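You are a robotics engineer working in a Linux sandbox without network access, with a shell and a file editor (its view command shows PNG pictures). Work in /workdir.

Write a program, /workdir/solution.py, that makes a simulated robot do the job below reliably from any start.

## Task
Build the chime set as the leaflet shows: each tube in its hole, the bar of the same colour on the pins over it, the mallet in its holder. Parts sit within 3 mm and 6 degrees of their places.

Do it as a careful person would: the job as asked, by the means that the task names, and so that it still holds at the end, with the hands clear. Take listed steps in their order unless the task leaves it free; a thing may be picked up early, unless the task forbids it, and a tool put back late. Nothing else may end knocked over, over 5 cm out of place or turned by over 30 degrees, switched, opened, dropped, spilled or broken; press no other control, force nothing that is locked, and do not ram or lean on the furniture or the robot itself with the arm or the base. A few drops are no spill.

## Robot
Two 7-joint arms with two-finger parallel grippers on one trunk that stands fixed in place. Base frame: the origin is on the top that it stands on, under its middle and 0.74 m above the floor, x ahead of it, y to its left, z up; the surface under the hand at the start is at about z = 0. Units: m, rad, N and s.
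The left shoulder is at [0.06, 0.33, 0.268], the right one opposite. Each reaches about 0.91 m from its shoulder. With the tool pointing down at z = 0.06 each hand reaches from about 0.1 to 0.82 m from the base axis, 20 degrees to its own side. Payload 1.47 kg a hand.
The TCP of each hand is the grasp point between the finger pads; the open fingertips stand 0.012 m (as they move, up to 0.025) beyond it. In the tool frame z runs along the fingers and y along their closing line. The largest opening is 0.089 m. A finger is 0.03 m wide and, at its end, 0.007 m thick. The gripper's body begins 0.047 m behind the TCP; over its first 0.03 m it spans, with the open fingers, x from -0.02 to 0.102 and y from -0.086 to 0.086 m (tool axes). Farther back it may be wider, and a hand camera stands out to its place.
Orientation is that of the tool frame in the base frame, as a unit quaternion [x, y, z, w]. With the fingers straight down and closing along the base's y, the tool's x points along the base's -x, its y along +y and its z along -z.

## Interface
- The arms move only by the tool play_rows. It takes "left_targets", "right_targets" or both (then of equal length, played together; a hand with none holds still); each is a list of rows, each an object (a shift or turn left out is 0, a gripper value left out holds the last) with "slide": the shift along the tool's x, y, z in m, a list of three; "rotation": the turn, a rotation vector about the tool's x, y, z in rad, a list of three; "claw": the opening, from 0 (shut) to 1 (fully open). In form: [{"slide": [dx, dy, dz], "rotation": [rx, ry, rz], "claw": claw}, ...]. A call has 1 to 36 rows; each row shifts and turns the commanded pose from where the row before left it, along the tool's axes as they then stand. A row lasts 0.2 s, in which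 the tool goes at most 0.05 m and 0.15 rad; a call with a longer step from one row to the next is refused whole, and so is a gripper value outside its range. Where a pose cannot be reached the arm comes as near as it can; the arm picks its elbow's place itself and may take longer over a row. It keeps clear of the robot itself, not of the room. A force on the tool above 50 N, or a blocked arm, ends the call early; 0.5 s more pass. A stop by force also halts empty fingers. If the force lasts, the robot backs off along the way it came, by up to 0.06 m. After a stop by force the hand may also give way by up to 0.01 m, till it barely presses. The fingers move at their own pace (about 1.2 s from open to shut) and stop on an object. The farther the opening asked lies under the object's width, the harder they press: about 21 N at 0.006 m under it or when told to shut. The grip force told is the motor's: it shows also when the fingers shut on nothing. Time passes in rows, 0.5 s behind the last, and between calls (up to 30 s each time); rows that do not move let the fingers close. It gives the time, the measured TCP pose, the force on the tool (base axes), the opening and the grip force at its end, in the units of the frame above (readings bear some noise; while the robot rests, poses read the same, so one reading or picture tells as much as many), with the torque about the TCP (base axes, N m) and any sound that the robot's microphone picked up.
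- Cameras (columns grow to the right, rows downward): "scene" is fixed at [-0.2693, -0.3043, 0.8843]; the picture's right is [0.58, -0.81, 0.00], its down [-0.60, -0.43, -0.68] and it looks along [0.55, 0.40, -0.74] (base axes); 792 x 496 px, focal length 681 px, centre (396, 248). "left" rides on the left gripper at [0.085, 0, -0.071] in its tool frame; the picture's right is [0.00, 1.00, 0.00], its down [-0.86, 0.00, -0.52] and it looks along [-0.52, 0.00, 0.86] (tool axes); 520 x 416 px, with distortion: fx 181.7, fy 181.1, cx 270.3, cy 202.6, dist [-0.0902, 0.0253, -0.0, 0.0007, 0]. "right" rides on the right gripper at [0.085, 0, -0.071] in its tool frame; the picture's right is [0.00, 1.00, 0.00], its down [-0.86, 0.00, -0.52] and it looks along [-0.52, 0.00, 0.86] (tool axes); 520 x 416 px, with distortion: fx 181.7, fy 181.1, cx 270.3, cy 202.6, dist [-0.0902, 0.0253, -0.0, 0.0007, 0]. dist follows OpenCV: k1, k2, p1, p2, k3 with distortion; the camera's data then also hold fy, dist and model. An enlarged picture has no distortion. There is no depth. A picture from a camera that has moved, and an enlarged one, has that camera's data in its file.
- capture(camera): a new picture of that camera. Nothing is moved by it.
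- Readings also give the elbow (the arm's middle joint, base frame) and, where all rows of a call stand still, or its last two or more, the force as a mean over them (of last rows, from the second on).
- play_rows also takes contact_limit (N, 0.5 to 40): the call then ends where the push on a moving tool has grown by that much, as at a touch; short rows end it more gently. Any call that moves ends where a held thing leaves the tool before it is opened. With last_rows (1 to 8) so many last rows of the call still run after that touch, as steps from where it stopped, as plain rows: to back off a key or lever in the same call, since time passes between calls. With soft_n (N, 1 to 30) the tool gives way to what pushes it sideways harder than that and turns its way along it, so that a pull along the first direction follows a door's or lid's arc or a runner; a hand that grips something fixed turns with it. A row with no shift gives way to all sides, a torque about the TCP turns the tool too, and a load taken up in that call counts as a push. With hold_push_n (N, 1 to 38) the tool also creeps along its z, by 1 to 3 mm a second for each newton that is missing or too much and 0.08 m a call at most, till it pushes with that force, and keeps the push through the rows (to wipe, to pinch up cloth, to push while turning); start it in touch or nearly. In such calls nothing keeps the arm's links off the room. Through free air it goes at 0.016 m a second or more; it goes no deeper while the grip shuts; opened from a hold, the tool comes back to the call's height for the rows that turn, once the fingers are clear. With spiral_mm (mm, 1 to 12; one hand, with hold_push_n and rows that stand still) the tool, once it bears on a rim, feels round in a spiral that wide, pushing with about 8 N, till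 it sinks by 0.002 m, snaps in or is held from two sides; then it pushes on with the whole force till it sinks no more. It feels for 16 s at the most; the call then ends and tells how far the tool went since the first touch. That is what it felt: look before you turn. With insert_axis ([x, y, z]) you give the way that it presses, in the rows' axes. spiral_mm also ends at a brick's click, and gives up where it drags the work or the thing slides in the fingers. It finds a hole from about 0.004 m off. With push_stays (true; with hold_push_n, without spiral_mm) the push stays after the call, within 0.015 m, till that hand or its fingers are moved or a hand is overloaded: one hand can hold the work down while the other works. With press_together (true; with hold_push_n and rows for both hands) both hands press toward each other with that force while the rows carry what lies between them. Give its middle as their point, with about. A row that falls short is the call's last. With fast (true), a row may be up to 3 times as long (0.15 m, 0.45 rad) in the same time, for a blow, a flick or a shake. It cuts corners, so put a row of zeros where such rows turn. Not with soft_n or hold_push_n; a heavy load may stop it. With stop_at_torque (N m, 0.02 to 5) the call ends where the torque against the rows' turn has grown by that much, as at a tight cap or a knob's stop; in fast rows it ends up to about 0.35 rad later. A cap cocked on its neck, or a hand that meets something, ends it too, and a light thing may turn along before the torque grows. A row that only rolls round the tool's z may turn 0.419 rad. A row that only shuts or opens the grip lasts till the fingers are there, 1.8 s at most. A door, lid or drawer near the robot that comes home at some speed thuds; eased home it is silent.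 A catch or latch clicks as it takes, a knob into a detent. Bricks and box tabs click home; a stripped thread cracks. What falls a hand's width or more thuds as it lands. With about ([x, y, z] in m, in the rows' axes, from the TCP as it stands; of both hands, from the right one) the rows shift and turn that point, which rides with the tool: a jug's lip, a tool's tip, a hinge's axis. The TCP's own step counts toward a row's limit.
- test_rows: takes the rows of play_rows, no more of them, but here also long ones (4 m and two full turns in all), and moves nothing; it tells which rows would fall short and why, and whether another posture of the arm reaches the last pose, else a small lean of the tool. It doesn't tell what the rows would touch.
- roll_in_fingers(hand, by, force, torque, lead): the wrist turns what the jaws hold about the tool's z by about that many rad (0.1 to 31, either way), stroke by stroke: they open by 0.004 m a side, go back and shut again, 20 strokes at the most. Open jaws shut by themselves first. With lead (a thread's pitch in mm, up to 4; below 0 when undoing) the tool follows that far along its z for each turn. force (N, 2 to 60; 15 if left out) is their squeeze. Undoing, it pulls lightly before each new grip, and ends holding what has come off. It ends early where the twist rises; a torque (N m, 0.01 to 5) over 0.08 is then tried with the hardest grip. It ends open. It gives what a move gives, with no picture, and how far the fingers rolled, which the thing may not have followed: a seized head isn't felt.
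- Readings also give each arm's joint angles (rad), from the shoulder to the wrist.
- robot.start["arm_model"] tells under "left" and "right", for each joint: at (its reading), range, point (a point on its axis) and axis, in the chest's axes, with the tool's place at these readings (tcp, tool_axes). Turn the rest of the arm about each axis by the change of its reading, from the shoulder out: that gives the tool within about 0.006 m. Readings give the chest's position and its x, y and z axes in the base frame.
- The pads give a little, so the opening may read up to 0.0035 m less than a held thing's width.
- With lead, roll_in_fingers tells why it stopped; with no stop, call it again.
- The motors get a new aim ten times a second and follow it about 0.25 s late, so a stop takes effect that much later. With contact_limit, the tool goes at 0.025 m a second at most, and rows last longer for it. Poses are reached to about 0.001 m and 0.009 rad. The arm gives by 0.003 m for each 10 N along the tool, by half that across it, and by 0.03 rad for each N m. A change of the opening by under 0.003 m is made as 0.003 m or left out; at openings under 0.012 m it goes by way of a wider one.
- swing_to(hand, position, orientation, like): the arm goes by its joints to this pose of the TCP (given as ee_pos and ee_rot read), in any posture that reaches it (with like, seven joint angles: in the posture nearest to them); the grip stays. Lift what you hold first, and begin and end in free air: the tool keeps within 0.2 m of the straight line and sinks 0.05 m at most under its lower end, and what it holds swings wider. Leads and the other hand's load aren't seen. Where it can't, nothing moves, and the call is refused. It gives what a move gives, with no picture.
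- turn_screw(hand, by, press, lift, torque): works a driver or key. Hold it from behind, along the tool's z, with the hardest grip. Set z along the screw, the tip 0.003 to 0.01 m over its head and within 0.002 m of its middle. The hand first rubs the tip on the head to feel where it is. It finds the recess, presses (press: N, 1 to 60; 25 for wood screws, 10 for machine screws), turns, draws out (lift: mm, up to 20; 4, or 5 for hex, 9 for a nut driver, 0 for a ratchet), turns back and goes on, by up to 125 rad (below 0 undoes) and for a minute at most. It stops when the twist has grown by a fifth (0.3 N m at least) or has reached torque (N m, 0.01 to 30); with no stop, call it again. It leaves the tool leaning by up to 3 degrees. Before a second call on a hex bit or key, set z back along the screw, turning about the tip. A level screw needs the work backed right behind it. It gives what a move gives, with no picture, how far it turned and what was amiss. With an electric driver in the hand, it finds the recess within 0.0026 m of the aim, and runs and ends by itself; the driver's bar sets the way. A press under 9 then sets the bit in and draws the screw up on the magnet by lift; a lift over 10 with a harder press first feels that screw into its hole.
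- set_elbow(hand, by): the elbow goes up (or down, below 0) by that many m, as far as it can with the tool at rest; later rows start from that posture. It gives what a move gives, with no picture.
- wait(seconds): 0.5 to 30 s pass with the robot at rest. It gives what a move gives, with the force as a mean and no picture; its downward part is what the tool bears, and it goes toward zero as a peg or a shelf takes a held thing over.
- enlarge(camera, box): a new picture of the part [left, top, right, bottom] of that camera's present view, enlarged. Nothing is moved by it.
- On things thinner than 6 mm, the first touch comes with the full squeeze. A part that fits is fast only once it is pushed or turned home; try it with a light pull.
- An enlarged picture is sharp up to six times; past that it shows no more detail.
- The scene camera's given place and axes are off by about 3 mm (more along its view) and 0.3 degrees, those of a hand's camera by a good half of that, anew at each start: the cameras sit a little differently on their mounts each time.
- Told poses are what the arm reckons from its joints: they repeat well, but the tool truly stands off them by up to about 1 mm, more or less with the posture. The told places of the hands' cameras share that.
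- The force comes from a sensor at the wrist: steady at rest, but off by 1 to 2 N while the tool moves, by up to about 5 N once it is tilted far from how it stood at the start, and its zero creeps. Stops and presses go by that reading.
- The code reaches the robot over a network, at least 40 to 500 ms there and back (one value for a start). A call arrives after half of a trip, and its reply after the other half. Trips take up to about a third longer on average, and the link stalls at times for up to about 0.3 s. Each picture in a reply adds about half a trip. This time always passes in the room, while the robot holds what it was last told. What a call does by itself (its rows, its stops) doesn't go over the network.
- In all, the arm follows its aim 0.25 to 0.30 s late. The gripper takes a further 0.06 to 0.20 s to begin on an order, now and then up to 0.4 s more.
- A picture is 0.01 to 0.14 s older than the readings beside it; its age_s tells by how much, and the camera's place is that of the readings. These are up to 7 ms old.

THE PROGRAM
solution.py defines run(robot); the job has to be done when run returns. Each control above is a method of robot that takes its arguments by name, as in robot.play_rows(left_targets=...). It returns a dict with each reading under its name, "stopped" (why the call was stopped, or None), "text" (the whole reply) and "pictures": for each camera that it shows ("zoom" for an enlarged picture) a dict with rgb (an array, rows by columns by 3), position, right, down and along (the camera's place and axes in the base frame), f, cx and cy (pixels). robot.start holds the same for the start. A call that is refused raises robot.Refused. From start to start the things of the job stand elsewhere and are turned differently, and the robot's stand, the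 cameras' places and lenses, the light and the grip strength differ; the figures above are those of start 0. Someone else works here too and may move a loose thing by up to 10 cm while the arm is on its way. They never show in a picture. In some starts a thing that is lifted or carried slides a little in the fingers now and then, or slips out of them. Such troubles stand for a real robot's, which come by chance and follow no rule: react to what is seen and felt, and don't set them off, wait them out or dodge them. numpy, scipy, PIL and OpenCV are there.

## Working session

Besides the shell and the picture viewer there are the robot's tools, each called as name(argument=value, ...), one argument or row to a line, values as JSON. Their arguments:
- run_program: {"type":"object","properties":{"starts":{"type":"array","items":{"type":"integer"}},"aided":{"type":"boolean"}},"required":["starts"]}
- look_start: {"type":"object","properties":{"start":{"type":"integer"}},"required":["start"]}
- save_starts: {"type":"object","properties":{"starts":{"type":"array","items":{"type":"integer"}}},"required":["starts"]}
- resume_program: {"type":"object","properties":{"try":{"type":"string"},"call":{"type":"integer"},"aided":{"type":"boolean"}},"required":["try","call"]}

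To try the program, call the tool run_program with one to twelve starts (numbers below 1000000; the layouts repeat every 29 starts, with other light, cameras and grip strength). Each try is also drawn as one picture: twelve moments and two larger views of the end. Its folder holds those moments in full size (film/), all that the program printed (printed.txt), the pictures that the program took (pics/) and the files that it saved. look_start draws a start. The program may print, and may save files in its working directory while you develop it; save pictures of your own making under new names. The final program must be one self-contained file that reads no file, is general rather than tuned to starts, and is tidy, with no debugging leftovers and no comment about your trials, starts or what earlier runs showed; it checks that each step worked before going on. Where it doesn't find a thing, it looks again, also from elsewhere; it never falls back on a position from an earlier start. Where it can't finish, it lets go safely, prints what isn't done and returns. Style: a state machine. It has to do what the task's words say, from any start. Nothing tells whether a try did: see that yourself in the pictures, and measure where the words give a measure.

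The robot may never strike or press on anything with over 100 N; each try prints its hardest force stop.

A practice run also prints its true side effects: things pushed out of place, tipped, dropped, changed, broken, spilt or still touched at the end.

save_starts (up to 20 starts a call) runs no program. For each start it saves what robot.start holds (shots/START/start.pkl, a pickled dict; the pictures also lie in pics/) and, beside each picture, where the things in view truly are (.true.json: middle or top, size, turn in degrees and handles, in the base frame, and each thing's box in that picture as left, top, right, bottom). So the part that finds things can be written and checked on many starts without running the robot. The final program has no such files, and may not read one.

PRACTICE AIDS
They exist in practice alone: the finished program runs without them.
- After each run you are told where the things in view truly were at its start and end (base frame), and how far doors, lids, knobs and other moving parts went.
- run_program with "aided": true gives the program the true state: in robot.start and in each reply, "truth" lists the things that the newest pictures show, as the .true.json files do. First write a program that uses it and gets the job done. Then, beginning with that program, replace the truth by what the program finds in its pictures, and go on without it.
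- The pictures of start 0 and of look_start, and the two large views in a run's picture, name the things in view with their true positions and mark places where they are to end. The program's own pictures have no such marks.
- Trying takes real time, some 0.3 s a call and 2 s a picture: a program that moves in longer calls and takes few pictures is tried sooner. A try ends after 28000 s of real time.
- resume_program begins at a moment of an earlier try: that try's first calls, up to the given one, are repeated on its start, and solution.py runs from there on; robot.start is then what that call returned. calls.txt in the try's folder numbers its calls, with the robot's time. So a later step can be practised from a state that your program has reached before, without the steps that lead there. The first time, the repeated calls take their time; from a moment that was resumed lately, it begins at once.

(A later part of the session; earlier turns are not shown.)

```bash
cd /workdir; cat src/e_*.py
```

```text
# ---------------------------------------------------------------- planning

Grip = namedtuple("Grip", "tool held width opening cost")
Goal = namedtuple("Goal", "kind tool rise cost")
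Plan = namedtuple("Plan", "arm grip route kind")
SEAT, STAND_UP, LAY_DOWN = "seat", "stand up", "lay down"
RESTING, LOOSE = (10, 10, 0.3, 0.7, 0.7, 10), (10,) * 6
FOUND, SURE = 0.6, 0.8
HOVER, HEADROOM, RELEASE_PLAY, MAX_LEAN = 60, 16, 8, np.radians(58)


@functools.cache
def hand_balls(gap):
    return balls(hand_body(gap) + WRIST)


def backed(tool, length):
    return shifted(tool, -length * tool[:3, 2])


def grips_at(part, point, approach, closing, width, depth, cost):
    """Grips with a point of the part depth behind the fingertips; a leaning hand has it near the pads' low edge."""
    across = np.cross(closing, approach)
    rotation = np.column_stack([across, closing, approach])
    tool = pose(apply(part.pose, point) - rotation @ (-8 * across[2], 0, fingertip(width) - depth), rotation)
    cost += 2 * lean(tool) + 4 * abs(closing[2])
    return [Grip(tool, inverse(tool) @ part.pose, width, min(width + play, FULL_OPENING), cost + extra)
            for play, extra in ((12, 0), (7, 0.8))]


def round_grips(part, along, radius, depth, cost):
    """The grips across a round part at a point of its axis, with the closing line about level."""
    axis = part.pose[:3, 2]
    level = unit(np.cross(axis, Z if abs(axis[2]) < 0.99 else X))
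    grips = []
    for spin in np.radians(np.arange(0, 360, 15)):
        closing = turn(spin * axis) @ level
        for slant in np.radians(np.arange(-180, 180, 7.5 if abs(axis[2]) < 0.7 else 15)):
            approach = turn(slant * closing) @ -axis
            if abs(closing[2]) < 0.3 and -approach[2] > np.cos(MAX_LEAN):
                grips += grips_at(part, along * Z, approach, closing, 2 * radius, depth, cost)
    return grips


def grips_for(part):
    along, across, axis = part.pose[:3, :3].T
    if isinstance(part, Mallet):
        return round_grips(part, 0, BALL_RADIUS, 16 if axis[2] > 0.7 else 7, 0)
    grips = []
    if isinstance(part, Bar):
        for sense, slant, roll, depth in itertools.product(
                (1, -1), (0, 0.25, -0.25, 0.5, -0.5), (0, 0.12, -0.12, 0.24, -0.24), (5, 3.4, 1.9)):
            leaning = turn(roll * along) @ turn(slant * across)
            grips += grips_at(part, part.foot / 2, leaning @ -axis, sense * leaning @ across,
                              BAR_WIDTH, depth + 7 * abs(roll), 0.7 * (5 - depth) + 2 * abs(slant) + 4 * abs(roll))
        return grips
    if axis[2] > -0.5:
        grips += round_grips(part, -COLLAR_HEIGHT / 2, COLLAR_RADIUS, 8, 0)
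    if axis[2] < 0.5:
        grips += round_grips(part, 9 - part.length, TUBE_RADIUS, 6, 0.8)
    if abs(axis[2]) < 0.3:
        for sense, slant in itertools.product((1, -1), (0, 0.2, -0.2, 0.4, -0.4, 0.6, -0.6)):
            grips += grips_at(part, part.foot / 2, turn(slant * axis) @ unit(axis * axis[2] - Z), sense * axis,
                              part.length, 7, 1.0)
    return grips


def crossings(start, goal, turns):
    """Ways from one pose to another by one of the turns, the low and short ones first: rise, cross, sink."""
    first = tool_angles(start)
    for extra, aisle, slanted in itertools.product((0, 30, 70, 120, 180), (None, 260, 225), (False, True)):
        height = max(start[2, 3], goal[2, 3]) + extra
        if extra and height > 420 or slanted and max(lean(start), lean(goal)) < 0.1:
            continue
        ends = []
        for end in (start, goal):
            way = end[:3, 2] / end[2, 2] if slanted else Z
            ends.append(shifted(end, way * (height - end[2, 3])))
        a, b = (np.array([aisle, end[1, 3], height]) if aisle else end[:3, 3] for end in ends)
        for winding, change in enumerate(turns):
            count = int(np.abs(change).max() // 1.2) + 1
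            crossing = [tool_pose(a + (b - a) * k / count, *(first + change * k / count)) for k in range(count + 1)]
            yield winding, [ends[0], *crossing, ends[1], goal]


class Bay:
    """Knows where things are, and finds grips, goals and ways that keep clear of them."""

    def __init__(self):
        self.bench, self.frame, self.leaflet = Bench(), Frame(), Leaflet()
        self.tubes, self.bars, self.mallet = [Tube(n) for n in NOTES], [Bar(n) for n in NOTES], Mallet()
        self.parts = [*self.tubes, *self.bars, self.mallet]
        self.lying_place = None

    def solids(self, but=None):
        return [s for thing in (self.bench, self.frame, self.leaflet, *self.parts) if thing is not but
                for s in thing.solids()]

    def supports(self):
        return placed(self.bench.pose, self.bench.supports)

    def floor(self, point):
        """The height of the deck, the rack, the board or the table under a point."""
        if (np.abs(apply(inverse(self.frame.pose), point)[:2]) < (62, 130)).all():
            return DECK_TOP
        x, y, _ = apply(inverse(self.bench.pose), point)
        if abs(x) < 45 and 160 < y < 376:
            return RACK_TOP
        return BOARD_TOP if abs(x) < 100 and -404 < y < 386 else 0

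    def trials(self, eye, patch, part, rests):
        """The resting poses in which the part would show its colour on the line from the eye to the patch."""
        trials = []
        for (at, shifts), floor in itertools.product(rests, (0, BOARD_TOP, RACK_TOP, DECK_TOP)):
            mark = apply(at, part.mark)
            place = eye + (patch - eye) * (mark[2] + floor - eye[2]) / (patch[2] - eye[2])
            if self.floor(place) == floor:
                trials.append((shifted(at, place - mark), shifts))
        return trials

    def identify(self, view, part, patch):
        """The best fit of the part at rest where a patch of its colour shows."""
        others, rests, matches = self.solids(part) + STAND, part.rests(), []
        for some in (rests[:1], rests[1:]):
            matches.append(recognise(view, part, self.trials(view.eye, patch, part, some), RESTING, others))
            if matches[-1].quality > SURE:
                break
        return best_of(matches)

    def candidates(self, view, part, centre, reach):
        """Poses in which a wide picture may show the part, the likeliest first."""
        coloured = [s for thing in (self.leaflet, *self.parts) if thing is not part for s in thing.solids(4)]
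        points = patches(view, part.hues, centre * (1, 1, 0) + 15 * Z, reach)
        found = []
        for patch in points[~hidden(view.eye, points, coloured + self.bench.solids() + view.blinds)][:6]:
            found.append(self.identify(view, part, patch))
            if found[-1].quality > SURE:
                break
        return [match.pose for match in sorted(found, key=lambda match: -match.quality)[:3] if match.quality > 0.4]

    def seat(self, part):
        return self.frame.pose @ part.seat

    def seated(self, part, proud=0):
        if part.pose is None:
            return False
        off = inverse(self.seat(part)) @ part.pose
        aligned = abs(off[0, 0]) > np.cos(0.06) and off[2, 2] > 0.9 if isinstance(part, Bar) else off[2, 2] > np.cos(0.1)
        return np.hypot(*off[:2, 3]) < part.play and -2.5 < off[2, 3] < 2.5 + proud and aligned

    def lift(self, part, tool):
        """The way out of a grip: up until the part is free of any hole, stand or pins, then back."""
        foot = apply(part.pose, part.foot)
        rim = DECK_TOP + (PIN_TOP if isinstance(part, Bar) else HOLDER[2])
        if np.hypot(*(foot - self.frame.pose[:3, 3])[:2] / (75, 170)) > 1.25:
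            rim = Bench.stand_top if isinstance(part, Mallet) else 0
        free = shifted(tool, Z * (8 + (max(rim - foot[2], 0) if part.pose[2, 2] > 0.9 else 0)))
        return [free, backed(free, 30)]

    def room(self, spheres, tools, part):
        """For each tool pose the gap between the balls and the things about; -1 if they touch the bench top."""
        spheres = carried(spheres, tools)
        return np.where(clearance(spheres, self.supports(), 2).min(1) > 0.5,
                        clearance(spheres, self.solids(part) + STAND, 10).min(1), -1)

    def follow(self, arm, joints, waypoints, part=None):
        """The joints after a move, or None if it is out of reach or takes a link too near to a thing."""
        followed = arm.follow(joints, waypoints)
        if followed is not None and clearance(followed[1], self.solids(part) + self.supports() + MAST).min() > 6:
            return followed[0]
        return None

    def routes(self, arm, joints, start, goal, spheres, part=None):
        """Free ways to the goal, each with the joints at its end."""
        obstacles = self.solids(part) + self.supports() + STAND
        margin = min(12, clearance(carried(spheres, [start, goal]), obstacles).min() - 1.5)
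        misses = [0, 0]
        for winding, waypoints in crossings(start, goal, arm.turns(joints, start, goal)):
            if misses[winding] >= 6:
                continue
            end = self.follow(arm, joints, [start] + waypoints, part)
            if end is None:
                misses[winding] += 1
            elif clearance(carried(spheres, between([start] + waypoints, 12, 0.08)), obstacles).min() > margin:
                yield waypoints, end

    def spots(self, part):
        """Level, free places on the board where a tube can be set down, the roomiest first."""
        places = apply(self.bench.pose, grid(35, 70, 105) + (0, -265, BOARD_TOP))
        room = clearance(np.column_stack([places + 30 * Z, np.zeros(len(places))]), self.solids(part) + STAND, 150)
        return [places[k] for k in np.argsort(-room)[:6] if room[k] > 45]

    def goals(self, arm, part, kind, grip):
        """Tool poses that put a part, held in this grip, onto its seat or onto a free spot; the best first."""
        held = inverse(grip.held)
        if kind == LAY_DOWN:
            place, rise = self.lying_place, HEADROOM
            sideways = (place[:3, :3] @ held[:3, :3])[:, 2]
            axis = place[:3, 2]
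            spin = turn_between(unit(sideways - axis * (axis @ sideways)), unit(axis * axis[2] - Z))
            tools = [pose(place[:3, 3], spin @ place[:3, :3]) @ held]
        else:
            places = [self.seat(part)] if kind == SEAT else [pose(spot - part.foot) for spot in self.spots(part)]
            rise = HEADROOM + (part.travel if kind == SEAT else 0)
            spins = np.radians(np.arange(0, 360, 180 if isinstance(part, Bar) else 15 if kind == SEAT else 30))
            if isinstance(part, Bar):
                spins = spins[[int((grip.tool @ grip.held)[:3, 0] @ places[0][:3, 0] < 0)]]
            else:
                spins = spins - tool_angles(held)[0]
            tools = [place @ pose((0, 0, 0), turn(spin * Z)) @ held for place in places for spin in spins]
        tools = [tool for tool in tools if lean(tool) < MAX_LEAN + 0.1]
        spheres = np.vstack([hand_balls(grip.width), hand_balls(grip.width + RELEASE_PLAY)])
        goals = []
        for short in (0, 2, 4, 6) if kind == SEAT else (0,):
            if not tools:
                break
            gaps = self.room(spheres, [shifted(tool, short * Z) for tool in tools], part)
            for tool, gap in zip(tools, gaps):
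                yaw = tool_angles(tool)[0]
                cost = 0.3 * abs(arm.twist(tool) - arm.twist(grip.tool)) + 0.1 * (short - gap) + arm.effort(tool)
                if gap > 1:
                    goals.append(Goal(kind, shifted(tool, short * Z), rise - short,
                                      cost + 2 * (kind == SEAT) * abs(np.sin(yaw))))
            tools = [tool for tool, gap in zip(tools, gaps) if gap <= 1]
        return sorted(goals, key=lambda goal: goal.cost)

    def carries(self, arm, joints, start, part, grip, goals):
        """The goals that the loaded hand can get to, each with its way."""
        hand = hand_balls(grip.width)
        loaded = np.vstack([hand, balls(placed(grip.held, part.body), 5)])
        for goal in goals:
            above = shifted(goal.tool, goal.rise * Z)
            if self.room(hand, between([above, goal.tool], 8, 1) + [backed(goal.tool, HOVER)], part).min() < 1:
                continue
            for route, end in itertools.islice(self.routes(arm, joints, start, above, loaded, part), 2):
                if self.follow(arm, end, [above, goal.tool, backed(goal.tool, HOVER)], part) is not None:
                    yield goal, route
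                    break

    def free_grips(self, part):
        """The grips in which the open hand touches nothing; tight ones cost more."""
        grips, free = grips_for(part), []
        for opening in {grip.opening for grip in grips}:
            alike = [grip for grip in grips if grip.opening == opening]
            gaps = self.room(hand_balls(opening), [grip.tool for grip in alike], part)
            free += [grip._replace(cost=grip.cost + 2.5 * (1 - gap / 10) ** 2) for grip, gap in zip(alike, gaps) if gap > 1]
        return free

    def pick(self, arms, part, kind, allows):
        """The best arm, grip and way there from which the part can be put to a goal of this kind."""
        options = [(grip.cost + arm.effort(grip.tool) + 0.6 * arm.parked(), arm, grip)
                   for grip in self.free_grips(part) for arm in arms]
        refused, failures = [], 0
        for _, arm, grip in sorted(options, key=lambda option: option[0]):
            if len(refused) > 12 or failures > 80:
                break
            if sum(a is arm and np.trace(tool[:3, :3].T @ grip.tool[:3, :3]) > 2.85 for a, tool in refused) > 1:
                continue
            if kind != LAY_DOWN and grip.held[2, 2] > -np.cos(MAX_LEAN + 0.1):
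                continue
            hover, lift = backed(grip.tool, HOVER), self.lift(part, grip.tool)
            if self.room(hand_balls(grip.opening), between([hover, grip.tool, *lift], 6, 1), part).min() < 1:
                continue
            goals = self.goals(arm, part, kind, grip)
            ways = self.routes(arm, arm.joints, arm.tool, hover, hand_balls(max(grip.opening, round(arm.gap)))) if goals else ()
            for route, joints in itertools.islice(ways, 1):
                joints = self.follow(arm, joints, [hover, grip.tool, *lift], part)
                carries = () if joints is None else self.carries(arm, joints, lift[-1], part, grip, goals[:12])
                for goal, onward in itertools.islice(carries, 2):
                    if allows(arm, [*route, grip.tool, *lift, *onward, goal.tool]):
                        return Plan(arm, grip, route, kind)
                    refused.append((arm, grip.tool))
            failures += bool(goals)
        return None

    def find_lying_place(self, arms, part, allows):
        """A pose in which the tube, once laid there, can be taken with a leaning hand and stood up."""
        actual = part.pose
        try:
            for spot, angle in itertools.product(self.spots(part), np.radians((-90, -135, 180, 135, 90, -45, 45, 0))):
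                part.pose = part.lying(spot, heading(angle))
                plan = self.pick(arms, part, STAND_UP, allows)
                if plan and self.room(hand_balls(plan.grip.opening + 20), [backed(plan.grip.tool, 6)], part)[0] >= 10:
                    return part.pose
        finally:
            part.pose = actual
        return None

    def plan(self, arms, part, allows):
        """How to take a part: straight to its seat if that can be done, else by way of a better pose."""
        plan = self.pick(arms, part, SEAT, allows) if part.pose[2, 2] > 0.9 or not isinstance(part, Tube) else None
        if plan is None and isinstance(part, Tube):
            plan = self.pick(arms, part, STAND_UP, allows)
            if plan is None:
                self.lying_place = self.find_lying_place(arms, part, allows)
                plan = self.lying_place is not None and self.pick(arms, part, LAY_DOWN, allows)
        return plan
```

```bash
cd /workdir; cat src/f_*.py
```

```text
# ---------------------------------------------------------------- the job

# Places to look from: the arm, the tool's place in the bench's axes, and its yaw in degrees.
LOOKOUTS = (("right", (-10, -230, 330), 180), ("left", (-10, 270, 330), 180), ("right", (-10, -20, 330), 180),
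            ("right", (-10, -380, 330), 180), ("left", (-10, 130, 300), 90), ("right", (-10, -170, 300), -90),
            ("right", (0, -150, 300), 90), ("left", (-10, 400, 300), 135))
STILL = (1.5, 1.5, 0.5, 0.05, 0.05, 0.2)
MOST_TRIES, MOST_ENTRIES = 10, 6


def surroundings(thing, at, margin):
    """Points that span the thing at a pose, with a margin."""
    spheres = balls(placed(at, thing.body), 6)
    return (spheres[:, None, :3] + grid(1, 1, 1, 1) * (spheres[:, 3:, None] + margin)).reshape(-1, 3)


def strayed(part, a, b):
    """The most by which an end of the part differs between two poses."""
    ends = np.array([X, -X]) * part.length / 2 if isinstance(part, Bar) else np.array([np.zeros(3), part.foot])
    return np.linalg.norm(apply(a, ends) - apply(b, ends), axis=1).max()


class Job:
    """The state machine: each state is a method that returns the next state."""

    def __init__(self, robot):
        self.robot, self.bay = robot, Bay()
        self.arms = {side: Arm(robot, side) for side in ("left", "right")}
        self.arm = self.part = self.plan = self.grip = self.goal = None
        self.entries = self.checks = 0

    def run(self):
        state = self.find_frame
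        while state:
            state = state()

    # ------------------------------------------------------------ moving and looking

    def travel(self, arm, goal):
        """Takes an empty hand to a pose by a free way."""
        if distance(arm.tool, goal) < 5 and np.allclose(arm.tool[:3, :3], goal[:3, :3], atol=0.05):
            return True
        routes = self.bay.routes(arm, arm.joints, arm.tool, goal, hand_balls(round(arm.gap)))
        for route, _ in itertools.islice(routes, 6):
            if arm.allows(route):
                return not arm.move(route)
        return False

    def make_way(self, arm):
        """Parks the other arm."""
        return all(self.travel(other, other.parking) for other in self.arms.values() if other is not arm)

    def allows(self, arm, waypoints):
        return self.make_way(arm) and arm.allows(waypoints)

    def visit(self, arm, place, yaw):
        """Takes a hand to a place given in the bench's axes."""
        self.make_way(arm)
        return self.travel(arm, self.bay.bench.pose @ tool_pose(place, np.radians(yaw)))

    def locate(self, arm, part, guess, least=FOUND):
        """Looks closely for a part near a guess, and notes its pose if it is there."""
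        view = arm.look(surroundings(part, guess, 20))
        if view is None:
            return False
        others = self.bay.solids(part) + STAND
        match = recognise(view, part, [(guess, grid(2, 16, 16))], RESTING, others)
        if match.quality < SURE:
            loose = recognise(view, part, [(guess, grid(3, 12, 12, 12))], LOOSE, others)
            match = loose if loose.quality > match.quality + 0.1 else match
        if match.quality > least:
            part.pose = match.pose
        return match.quality > least

    def scan(self, arm, parts):
        """Looks for missing parts from where the hand is: first in a wide picture, then closely."""
        bay, centre = self.bay, arm.tool[:3, 3] * (1, 1, 0)
        wide = arm.look(centre + grid(250, 250, 250))
        for part in parts:
            if part.tries and self.locate(arm, part, bay.seat(part), SURE):
                continue
            if part is bay.mallet and self.locate(arm, part, bay.bench.pose @ pose(Bench.stand + part.length * Z)):
                continue
            for guess in bay.candidates(wide, part, centre, 300):
                match = bay.identify(arm.look(surroundings(part, guess, 20)) or wide, part, apply(guess, part.mark))
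                if match.quality > FOUND:
                    part.pose = match.pose
                    break

    def search(self, parts, near):
        """Goes from lookout to lookout, the nearest first, until the parts are found."""
        near = apply(inverse(self.bay.bench.pose), near)
        for part in parts:
            part.pose = None
        for side, place, yaw in sorted(LOOKOUTS, key=lambda lookout: abs(lookout[1][1] - near[1]) + 2 * abs(180 - abs(lookout[2]))):
            missing = [part for part in parts if part.pose is None]
            if missing and self.visit(self.arms[side], place, yaw):
                self.scan(self.arms[side], missing)

    def calibrate(self, arm):
        """Looks at the level frame with the hand turned three ways, which gives its pose and the camera's bias."""
        frame = self.bay.frame
        slopes, values = [np.diag([0.02, 0.02, 1, 0.05, 0.05, 0.05, 50, 50, 50])], [np.zeros(9)]
        for yaw in (90, 135, 180):
            if not self.visit(arm, (0, 0, 200), arm.sign * yaw):
                continue
            view = arm.look(apply(frame.pose, grid(75, 75, 75)))
            match = recognise(view, frame, [(frame.pose, grid(2, 16, 16))], (10, 10, 10, 2, 2, 2), [])
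            if match.quality > FOUND:
                centre = match.pose[:3, 3]
                slopes += [np.hstack([np.diag([1, 1, 0]), -view.axes, np.cross(np.eye(3), centre - view.eye) @ view.axes]),
                           200 * np.hstack([np.diag([0, 0, 1]), np.zeros((3, 3)), -view.axes])]
                values += [centre - frame.pose[:3, 3], 200 * turn_vector(match.pose[:3, :3] @ frame.pose[:3, :3].T)]
        change = np.linalg.lstsq(np.vstack(slopes), np.concatenate(values), rcond=None)[0]
        frame.pose = pose(frame.pose[:3, 3] + change[:3] * (1, 1, 0), turn(change[2] * Z) @ frame.pose[:3, :3])
        arm.bias = arm.bias + change[3:]
        return len(values) >= 5

    def holds(self):
        return -5 < self.arm.gap - self.grip.width < 4

    def inspect(self, with_frame):
        """Measures how the part sits in the hand and, in the same picture, where the frame is."""
        arm, part, bay = self.arm, self.part, self.bay
        guess, axes = arm.tool @ self.grip.held, arm.tool[:3, :3]
        points = surroundings(part, guess, 8)
        if with_frame:
            points = np.vstack([points, apply(bay.seat(part), part.foot + part.travel * Z) + grid(25, 25, 25)])
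        view, others = arm.look(points), bay.solids(part)
        spread = (4, 1, 4, 5 if isinstance(part, Mallet) or abs(axes[2, 1]) > 0.1 else 1.5, 6, 1.5)
        match = recognise(view, part, [(guess, grid(1, 4, 1, 4) @ axes.T)], spread, others, axes)
        if match.quality < SURE:
            pinch = apply(arm.tool, (0, 0, fingertip(arm.gap) - 8))
            swings = [pose(pinch, turn(angle * axes[:, 1])) @ pose(-pinch) for angle in np.radians(np.arange(-40, 41, 4))]
            slid = recognise(view, part, [(swing @ guess, grid(2, 20, 0, 20) @ axes.T) for swing in swings], spread, others, axes)
            match = slid if slid.quality > match.quality + 0.1 else match
        if match.quality < 0.5:
            return False
        part.pose = match.pose
        self.grip = self.grip._replace(held=inverse(arm.tool) @ part.pose)
        if with_frame:
            match = fit(view, bay.frame, bay.frame.pose, STILL, 2.5, [s for p in bay.parts for s in p.solids(1)])
            if match.quality > FOUND:
                bay.frame.pose = match.pose
        return True

    # ------------------------------------------------------------ states

    def find_frame(self):
        """Draws the hands back from the wall and looks for the frame and the leaflet behind it."""
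        bay, left = self.bay, self.arms["left"]
        for arm in self.arms.values():
            arm.move([tool_pose((280, arm.tool[1, 3], 360))], gap=44)
        places = [(pose(cell + (280, 120, DECK_TOP)), grid(3, 45, 45)) for cell in grid(90, 90, 180)]
        for y in (left.tool[1, 3], 200, -50):
            lookout = tool_pose((280, y, 360))
            if not left.allows([lookout]) or left.move([lookout]):
                continue
            views = [arm.look(grid(500, 500, 500) + 500 * X) for arm in self.arms.values()]
            views.append(View(self.robot.capture(camera="scene")["pictures"]["scene"]))
            for view in views:
                match = recognise(view, bay.frame, places, (10, 10, 1, 0.1, 0.1, 3), [])
                if match.quality > SURE and match.seen > 100:
                    level = turn(turn_vector(match.pose[:3, :3])[2] * Z)
                    bay.bench.pose = pose(match.pose[:3, 3] * (1, 1, 0), level)
                    bay.frame.pose = shifted(bay.bench.pose, DECK_TOP * Z)
                    behind = bay.bench.pose @ Bench.leaflet
                    trials = [(behind @ pose((0, 0, 0), turn(angle * Z)), grid(3, 15, 90)) for angle in (-0.04, 0, 0.04)]
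                    match = best_of(recognise(view, bay.leaflet, trials, (5, 10, 1, 0.3, 0.3, 1), bay.frame.solids(8))
                                    for view in views)
                    bay.leaflet.pose = match.pose if match.quality > 0.5 else behind
                    return self.survey
        print("The frame was not found; nothing was built.")
        return None

    def survey(self):
        bay = self.bay
        for side, parts, y in (("left", bay.bars, 270), ("right", [bay.mallet, *bay.tubes], -230)):
            self.calibrate(self.arms[side])
            bay.bench.pose = shifted(bay.frame.pose, -DECK_TOP * Z)
            self.search(parts, apply(bay.bench.pose, y * Y))
        return self.choose

    def choose(self):
        """Takes up the next part of the leaflet's present step for which there is a way."""
        bay = self.bay
        tubes = [tube for tube in bay.tubes if not bay.seated(tube)]
        bars = [bar for bar, tube in zip(bay.bars, bay.tubes) if not bay.seated(bar) and tube not in tubes]
        for step in (tubes, bars, [] if bay.seated(bay.mallet) else [bay.mallet]):
            step = [part for part in step if part.tries < MOST_TRIES]
            known = [part for part in step if part.pose is not None]
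            for part in sorted(known, key=lambda part: (part.pose[2, 2] < 0.9, distance(part.pose, bay.frame.pose))):
                self.plan = bay.plan(list(self.arms.values()), part, self.allows)
                if self.plan:
                    self.arm, self.part, self.grip = self.plan.arm, part, self.plan.grip
                    part.tries += 1
                    return self.approach
            if step:
                for part in step:
                    part.tries += 3
                self.search(step, (known or [bay.frame])[0].pose[:3, 3])
                return self.choose
        return self.check

    def approach(self):
        """Goes to just above the part and looks at it again."""
        arm, part, planned = self.arm, self.part, self.part.pose
        if arm.move(self.plan.route, gap=self.grip.opening):
            return self.recover
        if not self.locate(arm, part, planned):
            return self.recover
        tool = part.pose @ inverse(self.grip.held)
        way = between([backed(tool, HOVER), tool], 6, 1)
        if strayed(part, planned, part.pose) > 8 or self.bay.room(hand_balls(self.grip.opening), way, part).min() < 0.3:
            return self.choose
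        self.grip = self.grip._replace(tool=tool)
        return self.grasp

    def grasp(self):
        arm, tool = self.arm, self.grip.tool
        arm.move([backed(tool, 30)], step=15)
        for back in (3, 0):
            if arm.move([backed(tool, back)], step=5, contact_limit=6):
                arm.move([backed(arm.tool, 40)], step=10)
                return self.recover
        arm.set_gap(0)
        if not self.holds():
            arm.set_gap(self.grip.opening)
            arm.move([backed(tool, HOVER)], step=15)
            return self.recover
        arm.move(self.bay.lift(self.part, tool), step=10)
        self.entries = 0
        return self.carry if self.holds() else self.recover

    def carry(self):
        """Takes the part to above its goal."""
        arm, part, bay = self.arm, self.part, self.bay
        grip = self.grip._replace(tool=arm.tool)
        part.pose = arm.tool @ grip.held
        for goal, route in itertools.islice(bay.carries(arm, arm.joints, arm.tool, part, grip,
                                                        bay.goals(arm, part, self.plan.kind, grip)), 6):
            if arm.allows(route + [goal.tool]):
                self.goal = goal
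                arm.move(route + [shifted(route[-1], (goal.kind == SEAT) * part.sidestep * Y)], step=35)
                return self.align if self.holds() else self.recover
        return self.put_aside

    def align(self):
        """Corrects the goal for the way the part sits in the hand."""
        arm, part, bay, goal = self.arm, self.part, self.bay, self.goal
        self.entries += 1
        if self.entries > MOST_ENTRIES:
            return self.put_aside
        seating, held = goal.kind == SEAT, self.grip.held
        target = inverse(bay.frame.pose) @ goal.tool @ held
        beside = shifted(goal.tool, goal.rise * Z + seating * part.sidestep * Y)
        if distance(arm.tool, beside) > 3:
            arm.move([beside], step=15)
        if not self.holds():
            return self.recover
        if not self.inspect(seating):
            return self.align
        if strayed(part, held, self.grip.held) > 5:
            return self.carry
        self.goal = goal._replace(tool=bay.frame.pose @ target @ inverse(self.grip.held))
        return self.lower

    def lower(self):
        """Closes in on the mouth by the arm's readings, then feels the part down to its goal."""
        arm, part, (kind, tool, rise, _) = self.arm, self.part, self.goal
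        mouth = rise - HEADROOM
        arm.move([shifted(tool, (mouth + 10) * Z)], step=10)
        stopped = any(arm.move([shifted(tool, (mouth + height) * Z)], step=3, contact_limit=6) for height in (5, 2))
        unloaded = arm.force[2]
        if not stopped:
            heights = [*np.arange(mouth + 1, mouth - 5, -1), *np.arange(mouth - 6, 3, -4)] if mouth else []
            heights += [3, 2, 1, 0, -1] if mouth else [1, 0, -1, -2]
            arm.play([shifted(tool, height * Z) for height in heights], contact_limit=7)
        if not self.holds():
            return self.recover
        above = arm.tool[2, 3] - tool[2, 3]
        if above < 4 and (not isinstance(part, Bar) or not self.inspect(False) or self.bay.seated(part, part.travel - mouth + 2)):
            for _ in range(3):
                if arm.force[2] - unloaded > 1.2:
                    arm.move([shifted(arm.aim, Z)])
            return self.release
        arm.move([shifted(arm.tool, (rise - above) * Z)], step=8)
        return self.align

    def release(self):
        """Lets go, draws back and looks where the part has come to rest."""
        arm, part = self.arm, self.part
        guess = self.goal.tool @ self.grip.held
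        if self.goal.kind == SEAT:
            guess[2, 3] = self.bay.seat(part)[2, 3]
        arm.set_gap(self.grip.width + RELEASE_PLAY)
        arm.move([backed(arm.aim, HOVER)], step=15)
        arm.raise_elbow()
        return self.choose if self.locate(arm, part, guess) else self.recover

    def put_aside(self):
        """Sets a part that cannot be seated in this grip down on a free spot of the board."""
        arm, part, bay = self.arm, self.part, self.bay
        loaded = np.vstack([hand_balls(self.grip.width), balls(placed(self.grip.held, part.body), 5)])
        spheres = carried(loaded, [arm.tool])[0]
        lowest = (spheres[:, 2] - spheres[:, 3]).min()
        centre = apply(arm.tool @ self.grip.held, part.foot / 2)
        for spot in bay.spots(part):
            above = shifted(arm.tool, spot - centre * (1, 1, 0) + (20 - lowest) * Z)
            route, _ = next(bay.routes(arm, arm.joints, arm.tool, above, loaded, part), (None, None))
            if route and arm.allows(route):
                arm.move(route)
                break
        arm.move([shifted(arm.tool, -40 * Z)], step=2, contact_limit=4)
        arm.set_gap(self.grip.width + RELEASE_PLAY)
        arm.move([backed(arm.tool, HOVER)], step=12)
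        return self.recover

    def recover(self):
        """The part is not where it was thought to be: gets clear, and looks for it and the loose parts like it."""
        arm, bay = self.arm, self.bay
        near = arm.tool[:3, 3]
        self.part.pose = None
        if arm.gap < 20:
            arm.set_gap(30)
        self.search([self.part], near)
        return self.choose

    def check(self):
        """Looks the finished set over once more, and takes up again whatever is out of place."""
        bay, arm = self.bay, self.arm or self.arms["right"]
        self.checks += 1
        if self.checks < 3 and self.visit(arm, (-10, -50, 310), 180):
            for part in (*bay.bars, bay.mallet):
                if bay.seated(part) and not (self.locate(arm, part, part.pose) and bay.seated(part)):
                    self.part = part
                    return self.recover
        return self.finish

    def finish(self):
        for arm in self.arms.values():
            self.travel(arm, arm.parking)
        undone = [part.name for part in self.bay.parts if not self.bay.seated(part)]
        print("Not in place: " + ", ".join(undone) + "." if undone else "The chime set is built.")


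def run(robot):
    Job(robot).run()
```

```bash
cd /workdir; cat dev/debug.py; cat dev/sm.sh dev/sq.sh dev/ed.py dev/vw.py; cat mk.sh; ls runs | tail -30
```

```text
# ---- development only
import time as _time, pickle as _pickle
np.set_printoptions(precision=1, suppress=True, linewidth=200)
_LOG = open('log.txt', 'w'); _VIEWS = []; _T0 = _time.time(); _NOW = [0.0]
class _TimeUp(BaseException): pass
def _log(*a):
    print(f'[{_time.time()-_T0:4.0f} {_NOW[0]:4.0f}]', *a, file=_LOG, flush=True)
    if _time.time() - _T0 > 2400 and a[0] != 'bias': raise _TimeUp
def _ang(t): return np.degrees(tool_angles(t)).round().astype(int)
def _pp(t): return 'None' if t is None else f'{t[:3,3]} z{t[:3,2]*57.3}' + (f' yaw{np.degrees(np.arctan2(t[1,0],t[0,0])):.1f}')
_read = Arm.read
def read(self, reply):
    _NOW[0] = reply['time_s']; return _read(self, reply)
Arm.read = read
_play = Arm.play
def play(self, rows, gap=None, **o):
    s = _play(self, rows, gap, **o)
    _log(f'    play {self.side} n{len(rows)} {o.get("contact_limit","")} -> {self.tool[:3,3]} {np.degrees(tool_angles(self.tool))} gap{self.gap:.1f} F{self.force} q{self.joints}', s or ''); return s
Arm.play = play
_allows = Arm.allows
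def allows(self, w):
    r = _allows(self, w)
    if not r:
        try: t = self.robot.test_rows(**{self.side + "_targets": rows_along(between([self.aim] + w, 500, 1.5))})['text'][:300]
        except self.robot.Refused as e: t = str(e)[:200]
        _log('    NOT ALLOWED', self.side, w[-1][:3, 3], _ang(w[-1]), t.replace('\n', ' '))
    return r
Arm.allows = allows
_raise = Arm.raise_elbow
def raise_elbow(self):
    q, t = self.joints, self.tool; _raise(self)
    if q is not self.joints: _log('    elbow', q, '->', self.joints, (self.tool - t)[:3, 3])
Arm.raise_elbow = raise_elbow
_look = Arm.look
def look(self, *a, **k):
    v = _look(self, *a, **k)
    if v is not None:
        v.number = len(_VIEWS); v.fits = []
        _VIEWS.append(dict(png=cv2.imencode('.png', np.clip(v.rgb + .5, 0, 255).astype(np.uint8))[1], fits=v.fits, tool=self.tool, gap=self.gap,
                           **{k: getattr(v, k) for k in ('eye', 'axes', 'focal', 'centre', 'distortion', 'size')}))
    return v
Arm.look = look
def _note(view, thing, m, start, spread, others):
    if hasattr(view, 'fits') and m.pose is not None: view.fits.append((thing.name, m.pose, m.quality, start, tuple(spread), [tuple(s) for s in others]))
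    _log(f'    fit v{getattr(view,"number","-")} {thing.name} q{m.quality:.2f} n{m.seen} {_pp(m.pose)}', '' if m.pose is None or start is None else f'd{(m.pose-start)[:3,3]}')
_recognise, _fit, _depth = recognise, fit, [0]
def recognise(view, thing, trials, spread, others, *a):
    _depth[0] += 1; m = _recognise(view, thing, trials, spread, others, *a); _depth[0] -= 1
    if m.quality > 0.45 or len(trials) == 1 and spread != RESTING: _note(view, thing, m, trials[0][0] if len(trials) == 1 else None, spread, others)
    return m
def fit(view, thing, start, spread, reach, others, *a):
    m = _fit(view, thing, start, spread, reach, others, *a)
    if not _depth[0]: _note(view, thing, m, start, spread, others)
    return m
_travel = Job.travel
def travel(self, arm, goal):
    r = _travel(self, arm, goal)
    if not r: _log('  NO TRAVEL', arm.side, arm.tool[:3, 3], _ang(arm.tool), arm.joints, '->', goal[:3, 3], _ang(goal))
    return r
Job.travel = travel
_plan = Bay.plan
def plan(self, arms, part, allows):
    t = _time.time(); p = _plan(self, arms, part, allows)
    if p: _log(f'  plan {part.name} {p.arm.side} {p.kind} at{p.grip.tool[:3,3]} {_ang(p.grip.tool)} w{p.grip.width:.0f}/{p.grip.opening:.0f} c{p.grip.cost:.1f} {_time.time()-t:.1f}s')
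    else: _log(f'  NO PLAN {part.name} {_pp(part.pose)} {_time.time()-t:.1f}s')
    return p
Bay.plan = plan
def _run(self):
    state = self.find_frame; states = []
    try:
        while state:
            _log(state.__name__.upper(), self.part.name if self.part else '')
            if state.__name__ == 'lower': _log('  goal', self.goal.kind, self.goal.tool[:3, 3], np.degrees(tool_angles(self.goal.tool)), 'rise', self.goal.rise, 'held', _pp(self.grip.held))
            if state.__name__ == 'choose':
                states.append(dict(poses={t.name: t.pose for t in (self.bay.bench, self.bay.frame, self.bay.leaflet, *self.bay.parts)}, arms={s: (a.tool, a.joints, a.gap, a.bias) for s, a in self.arms.items()}))
            state = state()
    except _TimeUp:
        print('practice time cap')
    finally:
        _log('bias', [(a.bias[:3], a.bias[3:] * 57.3) for a in self.arms.values()], 'frame', _pp(self.bay.frame.pose))
        _pickle.dump((_VIEWS, states), open('views.pkl', 'wb'))
Job.run = _run
#!/bin/sh
# condensed log: states on one line per pick, with notable events
grep -vE "^\[[ 0-9]*\] +(fit|goal)" $1/log.txt | awk '
/ play /{ if ($0 ~ /stopped/ && $0 !~ /as much as was asked/) {sub(/.*q\[[^]]*\] /,""); printf " <%s>", substr($0,1,90)} else if ($0 ~ /stopped/) printf "!"; next}
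/ plan | NO PLAN|NO TRAVEL/{printf "\n%s", substr($0,1,125); next}
/NOT ALLOWED/{printf "x"; next}
/elbow/{printf " e"; next}
/^\[[ 0-9]*\] [A-Z_]+/{sub(/^\[[ 0-9]*\] /,""); printf " %s", tolower($1); next}
END{print ""}'
#!/bin/sh
# like sm.sh but without uneventful picks
/workdir/dev/sm.sh $1 | sed -E 's/approach grasp carry align lower!? release( e)? choose/OK/; s/ [0-9.]+s / /' | grep -vE "seat at.* OKx*$" | grep -v "NO PLAN orange bar"
def edit(p,*pairs):
    p='/workdir/'+p; s=open(p).read()
    for a,b in pairs:
        assert s.count(a)>=1,(p,a)
        s=s.replace(a,b)
    open(p,'w').write(s)
def cut(p,start,end,new):
    p='/workdir/'+p; s=open(p).read(); a=s.index(start); b=s.index(end,a) if end else len(s); open(p,'w').write(s[:a]+new+s[b:])
from lib import *
import pickle
def rundir(n):
    a,_,b=str(n).partition('.'); return sorted(glob.glob(f'/workdir/runs/{int(a):03d}_start{b or "*"}'))[0]
def loadrun(n): return pickle.load(open(rundir(n)+'/views.pkl','rb'))
def mkview(o):
    v=View.__new__(View); v.__dict__.update({k:o[k] for k in('eye','axes','focal','centre','distortion','size')})
    v.rgb=cv2.imdecode(o['png'],1).astype(np.float32); v.layers={}; v.blinds=placed(o['tool'],hand_body(o['gap']),1); return v
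_b=Bay(); THINGS={t.name:t for t in(_b.frame,_b.leaflet,*_b.parts)}
def mkbay(state):
    bay=Bay()
    for t in(bay.bench,bay.frame,bay.leaflet,*bay.parts): t.pose=state['poses'][t.name]
    return bay
if __name__=='__main__':
    V,S=loadrun(sys.argv[1]); ims=[]
    for k in map(int,sys.argv[2:]):
        o=V[k]; v=mkview(o); best={}
        for f in o['fits']:
            if f[0] not in best or f[2]>best[f[0]][2]: best[f[0]]=f
        im=np.clip(v.rgb,0,255).astype(np.uint8)[:,:,::-1].copy()
        for name,at,q,st,sp,others in best.values():
            P,N,K=v.edges(THINGS[name],at,[Solid(*s) for s in others])
            for p,kk in zip(v.project(P),K): cv2.circle(im,tuple(np.round(p*16).astype(int).tolist()),16,[(255,255,0),(0,255,0),(255,0,0),(255,0,255)][kk],-1,cv2.LINE_AA,4)
        cv2.putText(im,f'{k} '+' '.join(f'{f[0]}:{f[2]:.2f}' for f in best.values()),(4,14),0,.45,(255,255,255),1,cv2.LINE_AA); ims.append(im)
    n=len(ims); mont(ims,'/workdir/view/m1.png',min(n,3 if n!=4 else 2) if n<10 else 4,1 if n<=4 else .8 if n<10 else .62)
#!/bin/sh
cd /workdir
if [ "$1" = clean ]; then cat src/[a-y]_*.py > solution.py; else cat src/[a-y]_*.py dev/debug.py > solution.py; fi
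python3 -m py_compile solution.py && rm -rf __pycache__ && wc -l solution.py
003_start7
004_start0
005_start0
006_start0
007_start0
008_start0
009_start2
010_start0
011_start0
011_start1
012_start0
013_start1
013_start3
013_start4
013_start5
014_start0
014_start11
014_start13
014_start15
014_start2
014_start6
014_start7
014_start9
```

```bash
cd /workdir; for k in 0 6 7 13; do echo "== $k"; dev/sq.sh runs/014_start$k | grep -v "NO TRAVEL" | head -30 | cut -c1-330; tail -1 runs/014_start$k/log.txt; done
```

```text
== 0
 find_frame survey choose
[ 264  187]   plan blue tube right lay down at[ 431.3 -121.8   32.6] [-11 -12   0] w30/42 c0.4 OK
[ 315  233]   plan blue tube left stand up at[214.  -94.2  44.4] [ 90 -25   0] w30/42 c0.9 OK
[ 595  444]   plan mallet right seat at[ 339.1 -169.   186.2] [-150    0    0] w24/36 c0.0 OK check finish
[ 655  484] bias [(array([-0.7, -1.7, -3.9]), array([-0., -0., -0.])), (array([ 2. ,  1.9, -0.4]), array([-0.1,  0.1,  0.1]))] frame [284.8 189.2  86.7] z[ 0.  -0.  57.3] yaw0.1
== 6
 find_frame survey choose
[ 259  194]   plan blue tube right lay down at[ 417.3 -199.6   30.9] [107  34  -6] w42/54 c2.6 approach choosexx
[ 277  207]   NO PLAN blue tube [ 442.1 -196.4   11.4] z[53.6 19.6  5.1] yaw-51.7 choosexx
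[ 298  220]   plan blue tube right lay down at[ 418.3 -201.7   31.1] [-72 -23   5] w42/54 c2.7 approach grasp! recover choose
[ 338  253]   plan blue tube right lay down at[ 418.5 -201.7   31.2] [-72 -23   5] w42/54 c2.7 approach grasp! recover choose
[ 372  282]   plan blue tube right lay down at[ 418.3 -201.7   31.1] [-72 -23   5] w42/54 c2.7 approach grasp! recover choose
[ 409  313]   plan blue tube right lay down at[ 418.2 -201.8   31.1] [-72 -23   6] w42/54 c2.7 OKxx
[ 463  355]   plan blue tube left stand up at[ 211.2 -148.    44.4] [ 90 -25   0] w30/42 c0.9 OK
[ 763  566]   plan mallet right seat at[ 339.3 -221.8  186.2] [-165    0    0] w24/36 c0.0 OK check finish
[ 825  607] bias [(array([1.4, 2.1, 0.6]), array([0.1, 0.1, 0. ])), (array([-2.3,  1.6, -3.4]), array([0.1, 0. , 0. ]))] frame [285.1 136.4  86.7] z[ 0.  -0.  57.3] yaw-0.0
== 7
 find_frame survey choose
[ 212  143]   plan blue tube left lay down at[159.3 111.1  32.5] [16 -2  0] w25/37 c1.5 OKxx
[ 269  183]   plan green tube right lay down at[129.9  68.5  32.6] [-11  -3   0] w30/42 c0.1 approach grasp carryx put_asidex! recover choose
[ 324  222]   plan green tube right stand up at[ 297.7 -119.2   44.4] [-12 -26   0] w30/42 c0.9 OK
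[ 418  290]   plan blue tube left stand up at[ 215.1 -145.4   44.6] [ 90 -26   0] w30/42 c0.9 OK
[ 685  473]   plan mallet right seat at[ 339.4 -218.6  186.2] [-165    0    0] w24/36 c0.0 OK check finish
[ 749  511] bias [(array([-0. ,  0.2, -2. ]), array([-0.1,  0.1,  0. ])), (array([-0.1, -1.9,  0.4]), array([ 0. , -0.1, -0. ]))] frame [285.  139.2  86.7] z[ 0.  -0.  57.3] yaw-0.0
== 13
 find_frame survey choose
[ 250  160]   plan red tube right stand up at[ 106.4 -154.3   31. ] [-175   50    0] w30/42 c1.7 approach grasp carry <stopped in row 1 (right hand): the held thing left the tool; the commanded pose is now the> recover choosexxxx
[ 308  201]   plan red tube left stand up at[  85.6 -165.2   32.2] [  5 -28   0] w30/42 c1.0 OK
[ 499  336]   plan blue bar left seat at[285.2 448.1  44.6] [-180    0    0] w26/38 c1.7 approach grasp <stopped in row 4 (left hand): the held thing left the tool; the commanded pose is now the > recover choose
[ 634  439]   plan mallet right seat at[336.7 -16.3 231.1] [-105    1    0] w24/36 c0.1 OK check finish
[ 694  476] bias [(array([1.3, 1. , 2.1]), array([-0.3, -0.3, -0.2])), (array([-1.1,  0.3,  4.2]), array([ 0.3, -0.1, -0. ]))] frame [284.6 136.2  86.8] z[ 0.   0.  57.3] yaw0.3
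```

```bash
cd /workdir; for k in 2 9 11; do echo "== $k"; grep -E "fit v[0-9]+ frame" runs/014_start$k/log.txt | cut -c1-130; done
```

```text
== 2
[   8    3]     fit v0 frame q0.99 n285 [237.2 140.3  86.6] z[ 0.  -0.  57.3] yaw-0.0 
[  27   22]     fit v2 frame q0.98 n146 [232.7 140.8  86.4] z[ 0.3  0.3 57.3] yaw-0.0 d[-4.5  0.5 -0.1]
[  30   24]     fit v3 frame q0.99 n240 [231.2 139.3  85.9] z[ 0.2  0.2 57.3] yaw-0.0 d[-5.9 -1.  -0.6]
[  35   28]     fit v4 frame q0.99 n199 [231.6 136.7  86.5] z[ 0.1  0.2 57.3] yaw-0.1 d[-5.6 -3.6  0. ]
[  61   44]     fit v11 frame q0.98 n152 [235.  137.7  88.5] z[ 0.1 -0.2 57.3] yaw-0.2 d[ 0.8 -0.6  2. ]
[  64   47]     fit v12 frame q0.99 n261 [234.2 137.1  88.5] z[ 0.1 -0.1 57.3] yaw-0.1 d[ 0.1 -1.2  2. ]
[  68   50]     fit v13 frame q0.98 n191 [233.4 136.8  88.4] z[ 0.1 -0.  57.3] yaw-0.2 d[-0.8 -1.5  1.9]
[ 102   70]     fit v22 frame q0.95 n75 [233.9 137.9  86.4] z[ 0.   0.  57.3] yaw-0.2 d[ 0.2 -0.2 -0.1]
[ 143   98]     fit v25 frame q0.94 n99 [234.  138.1  86.7] z[ 0.   0.  57.3] yaw-0.2 d[0.1 0.2 0.4]
[ 182  127]     fit v28 frame q0.97 n114 [233.4 138.1  86.9] z[ 0.  -0.  57.3] yaw-0.2 d[-0.5 -0.   0.1]
[ 227  156]     fit v31 frame q0.91 n96 [233.8 138.2  87. ] z[ 0.  -0.  57.3] yaw-0.1 d[0.4 0.2 0.1]
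[ 360  247]     fit v40 frame q0.83 n26 [234.5 138.2  87. ] z[ 0.  -0.  57.3] yaw-0.1 d[ 0.7  0.  -0. ]
[ 394  271]     fit v43 frame q0.95 n82 [234.3 138.2  86.9] z[ 0.  -0.  57.3] yaw-0.0 d[-0.3 -0.  -0.1]
[ 433  299]     fit v47 frame q0.95 n88 [234.  138.4  86.8] z[ 0.  -0.  57.3] yaw-0.0 d[-0.3  0.2 -0.1]
[ 472  325]     fit v51 frame q0.90 n49 [234.1 138.4  86.7] z[ 0.  -0.  57.3] yaw-0.0 d[ 0.1 -0.  -0.1]
[ 507  351]     fit v55 frame q0.94 n46 [234.5 138.3  86.6] z[ 0.  -0.  57.3] yaw-0.0 d[ 0.4 -0.  -0.1]
[ 544  378]     fit v59 frame q0.72 n20 [234.3 138.3  86.5] z[ 0.  -0.  57.3] yaw-0.0 d[-0.1 -0.  -0. ]
[ 587  411]     fit v63 frame q0.88 n24 [234.  138.3  86.6] z[ 0.  -0.  57.3] yaw-0.0 d[-0.3  0.   0. ]
[ 634  442]     fit v66 frame q0.84 n24 [234.  138.2  86.6] z[ 0.  -0.  57.3] yaw-0.1 d[-0.1 -0.1  0. ]
[ 681  470]     fit v69 frame q0.85 n25 [232.9 137.8  86.6] z[ 0.  -0.  57.3] yaw-0.1 d[-1.  -0.3  0. ]
[ 725  497]     fit v72 frame q0.75 n27 [232.2 137.5  86.7] z[ 0.  -0.  57.3] yaw-0.2 d[-0.8 -0.4  0. ]
== 9
[   9    4]     fit v0 frame q0.97 n284 [287.4 139.   86.5] z[-0.  -0.  57.3] yaw0.1 
[  26   22]     fit v2 frame q0.98 n150 [285.2 140.2  85.5] z[-0.2  0.1 57.3] yaw-0.0 d[-2.2  1.2 -1. ]
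[  29   25]     fit v3 frame q0.99 n242 [284.4 140.2  85.3] z[ 0.  -0.2 57.3] yaw-0.0 d[-2.9  1.2 -1.2]
[  34   29]     fit v4 frame q0.98 n195 [283.9 139.3  85.6] z[ 0.1 -0.2 57.3] yaw-0.0 d[-3.5  0.3 -0.9]
[  61   48]     fit v11 frame q0.98 n155 [285.8 138.8  85.4] z[-0.2 -0.3 57.3] yaw0.3 d[ 0.8 -0.3 -1.1]
[  66   51]     fit v12 frame q0.99 n262 [284.1 137.8  85.1] z[-0.  -0.1 57.3] yaw0.3 d[-0.9 -1.3 -1.4]
[  70   54]     fit v13 frame q0.99 n200 [282.5 138.7  85.2] z[ 0.2 -0.1 57.3] yaw0.3 d[-2.5 -0.4 -1.3]
[ 112   79]     fit v22 frame q0.97 n84 [284.3 140.5  86.7] z[ 0.  -0.  57.3] yaw0.3 d[0.3 0.2 0.2]
[ 154  107]     fit v25 frame q0.93 n45 [284.4 140.1  86.7] z[ 0.  -0.  57.3] yaw0.3 d[ 0.  -0.5  0. ]
[ 193  134]     fit v28 frame q0.96 n70 [284.6 140.4  86.7] z[ 0.  -0.  57.3] yaw0.3 d[ 0.2  0.3 -0. ]
[ 235  163]     fit v31 frame q0.96 n77 [284.4 140.1  86.7] z[ 0.  -0.  57.3] yaw0.3 d[-0.2 -0.3  0. ]
[ 477  299]     fit v40 frame q0.94 n60 [283.9 140.5  86.7] z[ 0.  -0.  57.3] yaw0.3 d[-0.5  0.4  0. ]
[ 522  333]     fit v43 frame q0.96 n80 [285.2 139.   86.8] z[ 0.  -0.  57.3] yaw0.1 d[ 1.3 -1.5  0. ]
[ 807  556]     fit v92 frame q0.90 n96 [285.  139.1  86.9] z[ 0.  -0.  57.3] yaw0.1 d[-0.2  0.1  0.1]
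[ 848  582]     fit v96 frame q0.71 n60 [285.  138.9  87. ] z[ 0.   0.  57.3] yaw0.0 d[-0.  -0.2  0.1]
[ 899  611]     fit v100 frame q0.87 n50 [285.1 138.7  86.9] z[ 0.  -0.  57.3] yaw-0.0 d[ 0.1 -0.2 -0. ]
[ 951  641]     fit v104 frame q0.65 n17 [285.1 138.9  86.9] z[ 0.  -0.  57.3] yaw-0.0 d[-0.   0.2 -0. ]
[1005  674]     fit v108 frame q0.74 n28 [284.3 139.7  86.9] z[ 0.   0.  57.3] yaw-0.0 d[-0.8  0.8 -0. ]
[1020  683]     fit v109 frame q0.74 n28 [284.3 140.   86.9] z[ 0.   0.  57.3] yaw0.0 d[-0.   0.3 -0.1]
== 11
[  12    5]     fit v0 frame q0.99 n283 [284.1  36.2  85.8] z[ 0.  -0.  57.3] yaw0.0 
[  25   18]     fit v2 frame q0.97 n150 [284.4  38.   85.3] z[ 0.1  0.3 57.3] yaw0.0 d[ 0.3  1.8 -1.2]
[  29   21]     fit v3 frame q0.98 n243 [283.4  38.2  85.3] z[ 0.1  0.  57.3] yaw0.0 d[-0.6  2.  -1.2]
[  34   25]     fit v4 frame q0.99 n199 [282.7  37.6  85.2] z[ 0.3  0.  57.3] yaw0.0 d[-1.3  1.4 -1.3]
[  60   44]     fit v11 frame q0.97 n148 [283.3  36.7  87. ] z[ 0.1  0.2 57.3] yaw0.2 d[-0.5 -0.3  0.5]
[  63   48]     fit v12 frame q0.99 n263 [283.3  37.7  86.9] z[ 0.4  0.2 57.3] yaw0.2 d[-0.5  0.8  0.4]
[  68   52]     fit v13 frame q0.98 n195 [283.9  38.   87. ] z[ 0.5  0.1 57.3] yaw0.2 d[0.2 1.  0.5]
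[ 112   79]     fit v22 frame q0.96 n82 [284.7  36.7  86.2] z[ 0.   0.  57.3] yaw0.2 d[ 0.4 -0.4 -0.3]
[ 151  108]     fit v25 frame q0.91 n44 [283.5  37.3  86.4] z[ 0.   0.  57.3] yaw0.2 d[-1.2  0.6  0.1]
[ 196  138]     fit v29 frame q0.92 n96 [285.1  36.5  86.1] z[ 0.   0.  57.3] yaw0.2 d[ 1.6 -0.7 -0.3]
[ 275  187]     fit v32 frame q0.92 n89 [284.8  36.6  86.4] z[ 0.   0.  57.3] yaw0.2 d[-0.4  0.   0.4]
[ 500  335]     fit v46 frame q0.94 n61 [284.6  36.8  86.4] z[ 0.   0.  57.3] yaw0.2 d[-0.2  0.2 -0. ]
[ 546  370]     fit v49 frame q0.96 n82 [283.5  37.4  86.5] z[ 0.   0.  57.3] yaw0.1 d[-1.1  0.6  0.1]
[ 713  470]     fit v59 frame q0.97 n87 [284.   37.4  86.7] z[ 0.   0.  57.3] yaw0.1 d[0.5 0.  0.2]
[ 756  496]     fit v63 frame q0.93 n51 [284.   37.4  86.7] z[ 0.   0.  57.3] yaw0.1 d[ 0. -0.  0.]
[ 805  526]     fit v67 frame q0.94 n45 [283.5  37.3  86.8] z[ 0.   0.  57.3] yaw0.1 d[-0.5 -0.1  0.1]
[ 861  563]     fit v71 frame q0.81 n33 [284.2  36.   86.7] z[ 0.   0.  57.3] yaw0.1 d[ 0.6 -1.3 -0.1]
[ 916  599]     fit v74 frame q0.79 n19 [284.1  37.4  86.7] z[ 0.   0.  57.3] yaw0.1 d[-0.   1.4  0. ]
[ 970  629]     fit v78 frame q0.88 n22 [283.5  37.2  86.8] z[ 0.   0.  57.3] yaw0.0 d[-0.7 -0.2  0. ]
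[1022  660]     fit v81 frame q0.88 n22 [283.5  37.1  86.8] z[ 0.   0.  57.3] yaw0.0 d[ 0.1 -0.1  0. ]
[1039  672]     fit v82 frame q0.88 n22 [283.7  37.3  86.8] z[ 0.  -0.  57.3] yaw0.0 d[0.2 0.1 0. ]
[1053  681]     fit v83 frame q0.88 n22 [283.7  37.   86.8] z[ 0.  -0.  57.3] yaw0.0 d[-0.  -0.2  0. ]
[1097  711]     fit v86 frame q0.88 n22 [283.7  37.2  86.8] z[ 0.  -0.  57.3] yaw0.0 d[-0.   0.2  0. ]
```

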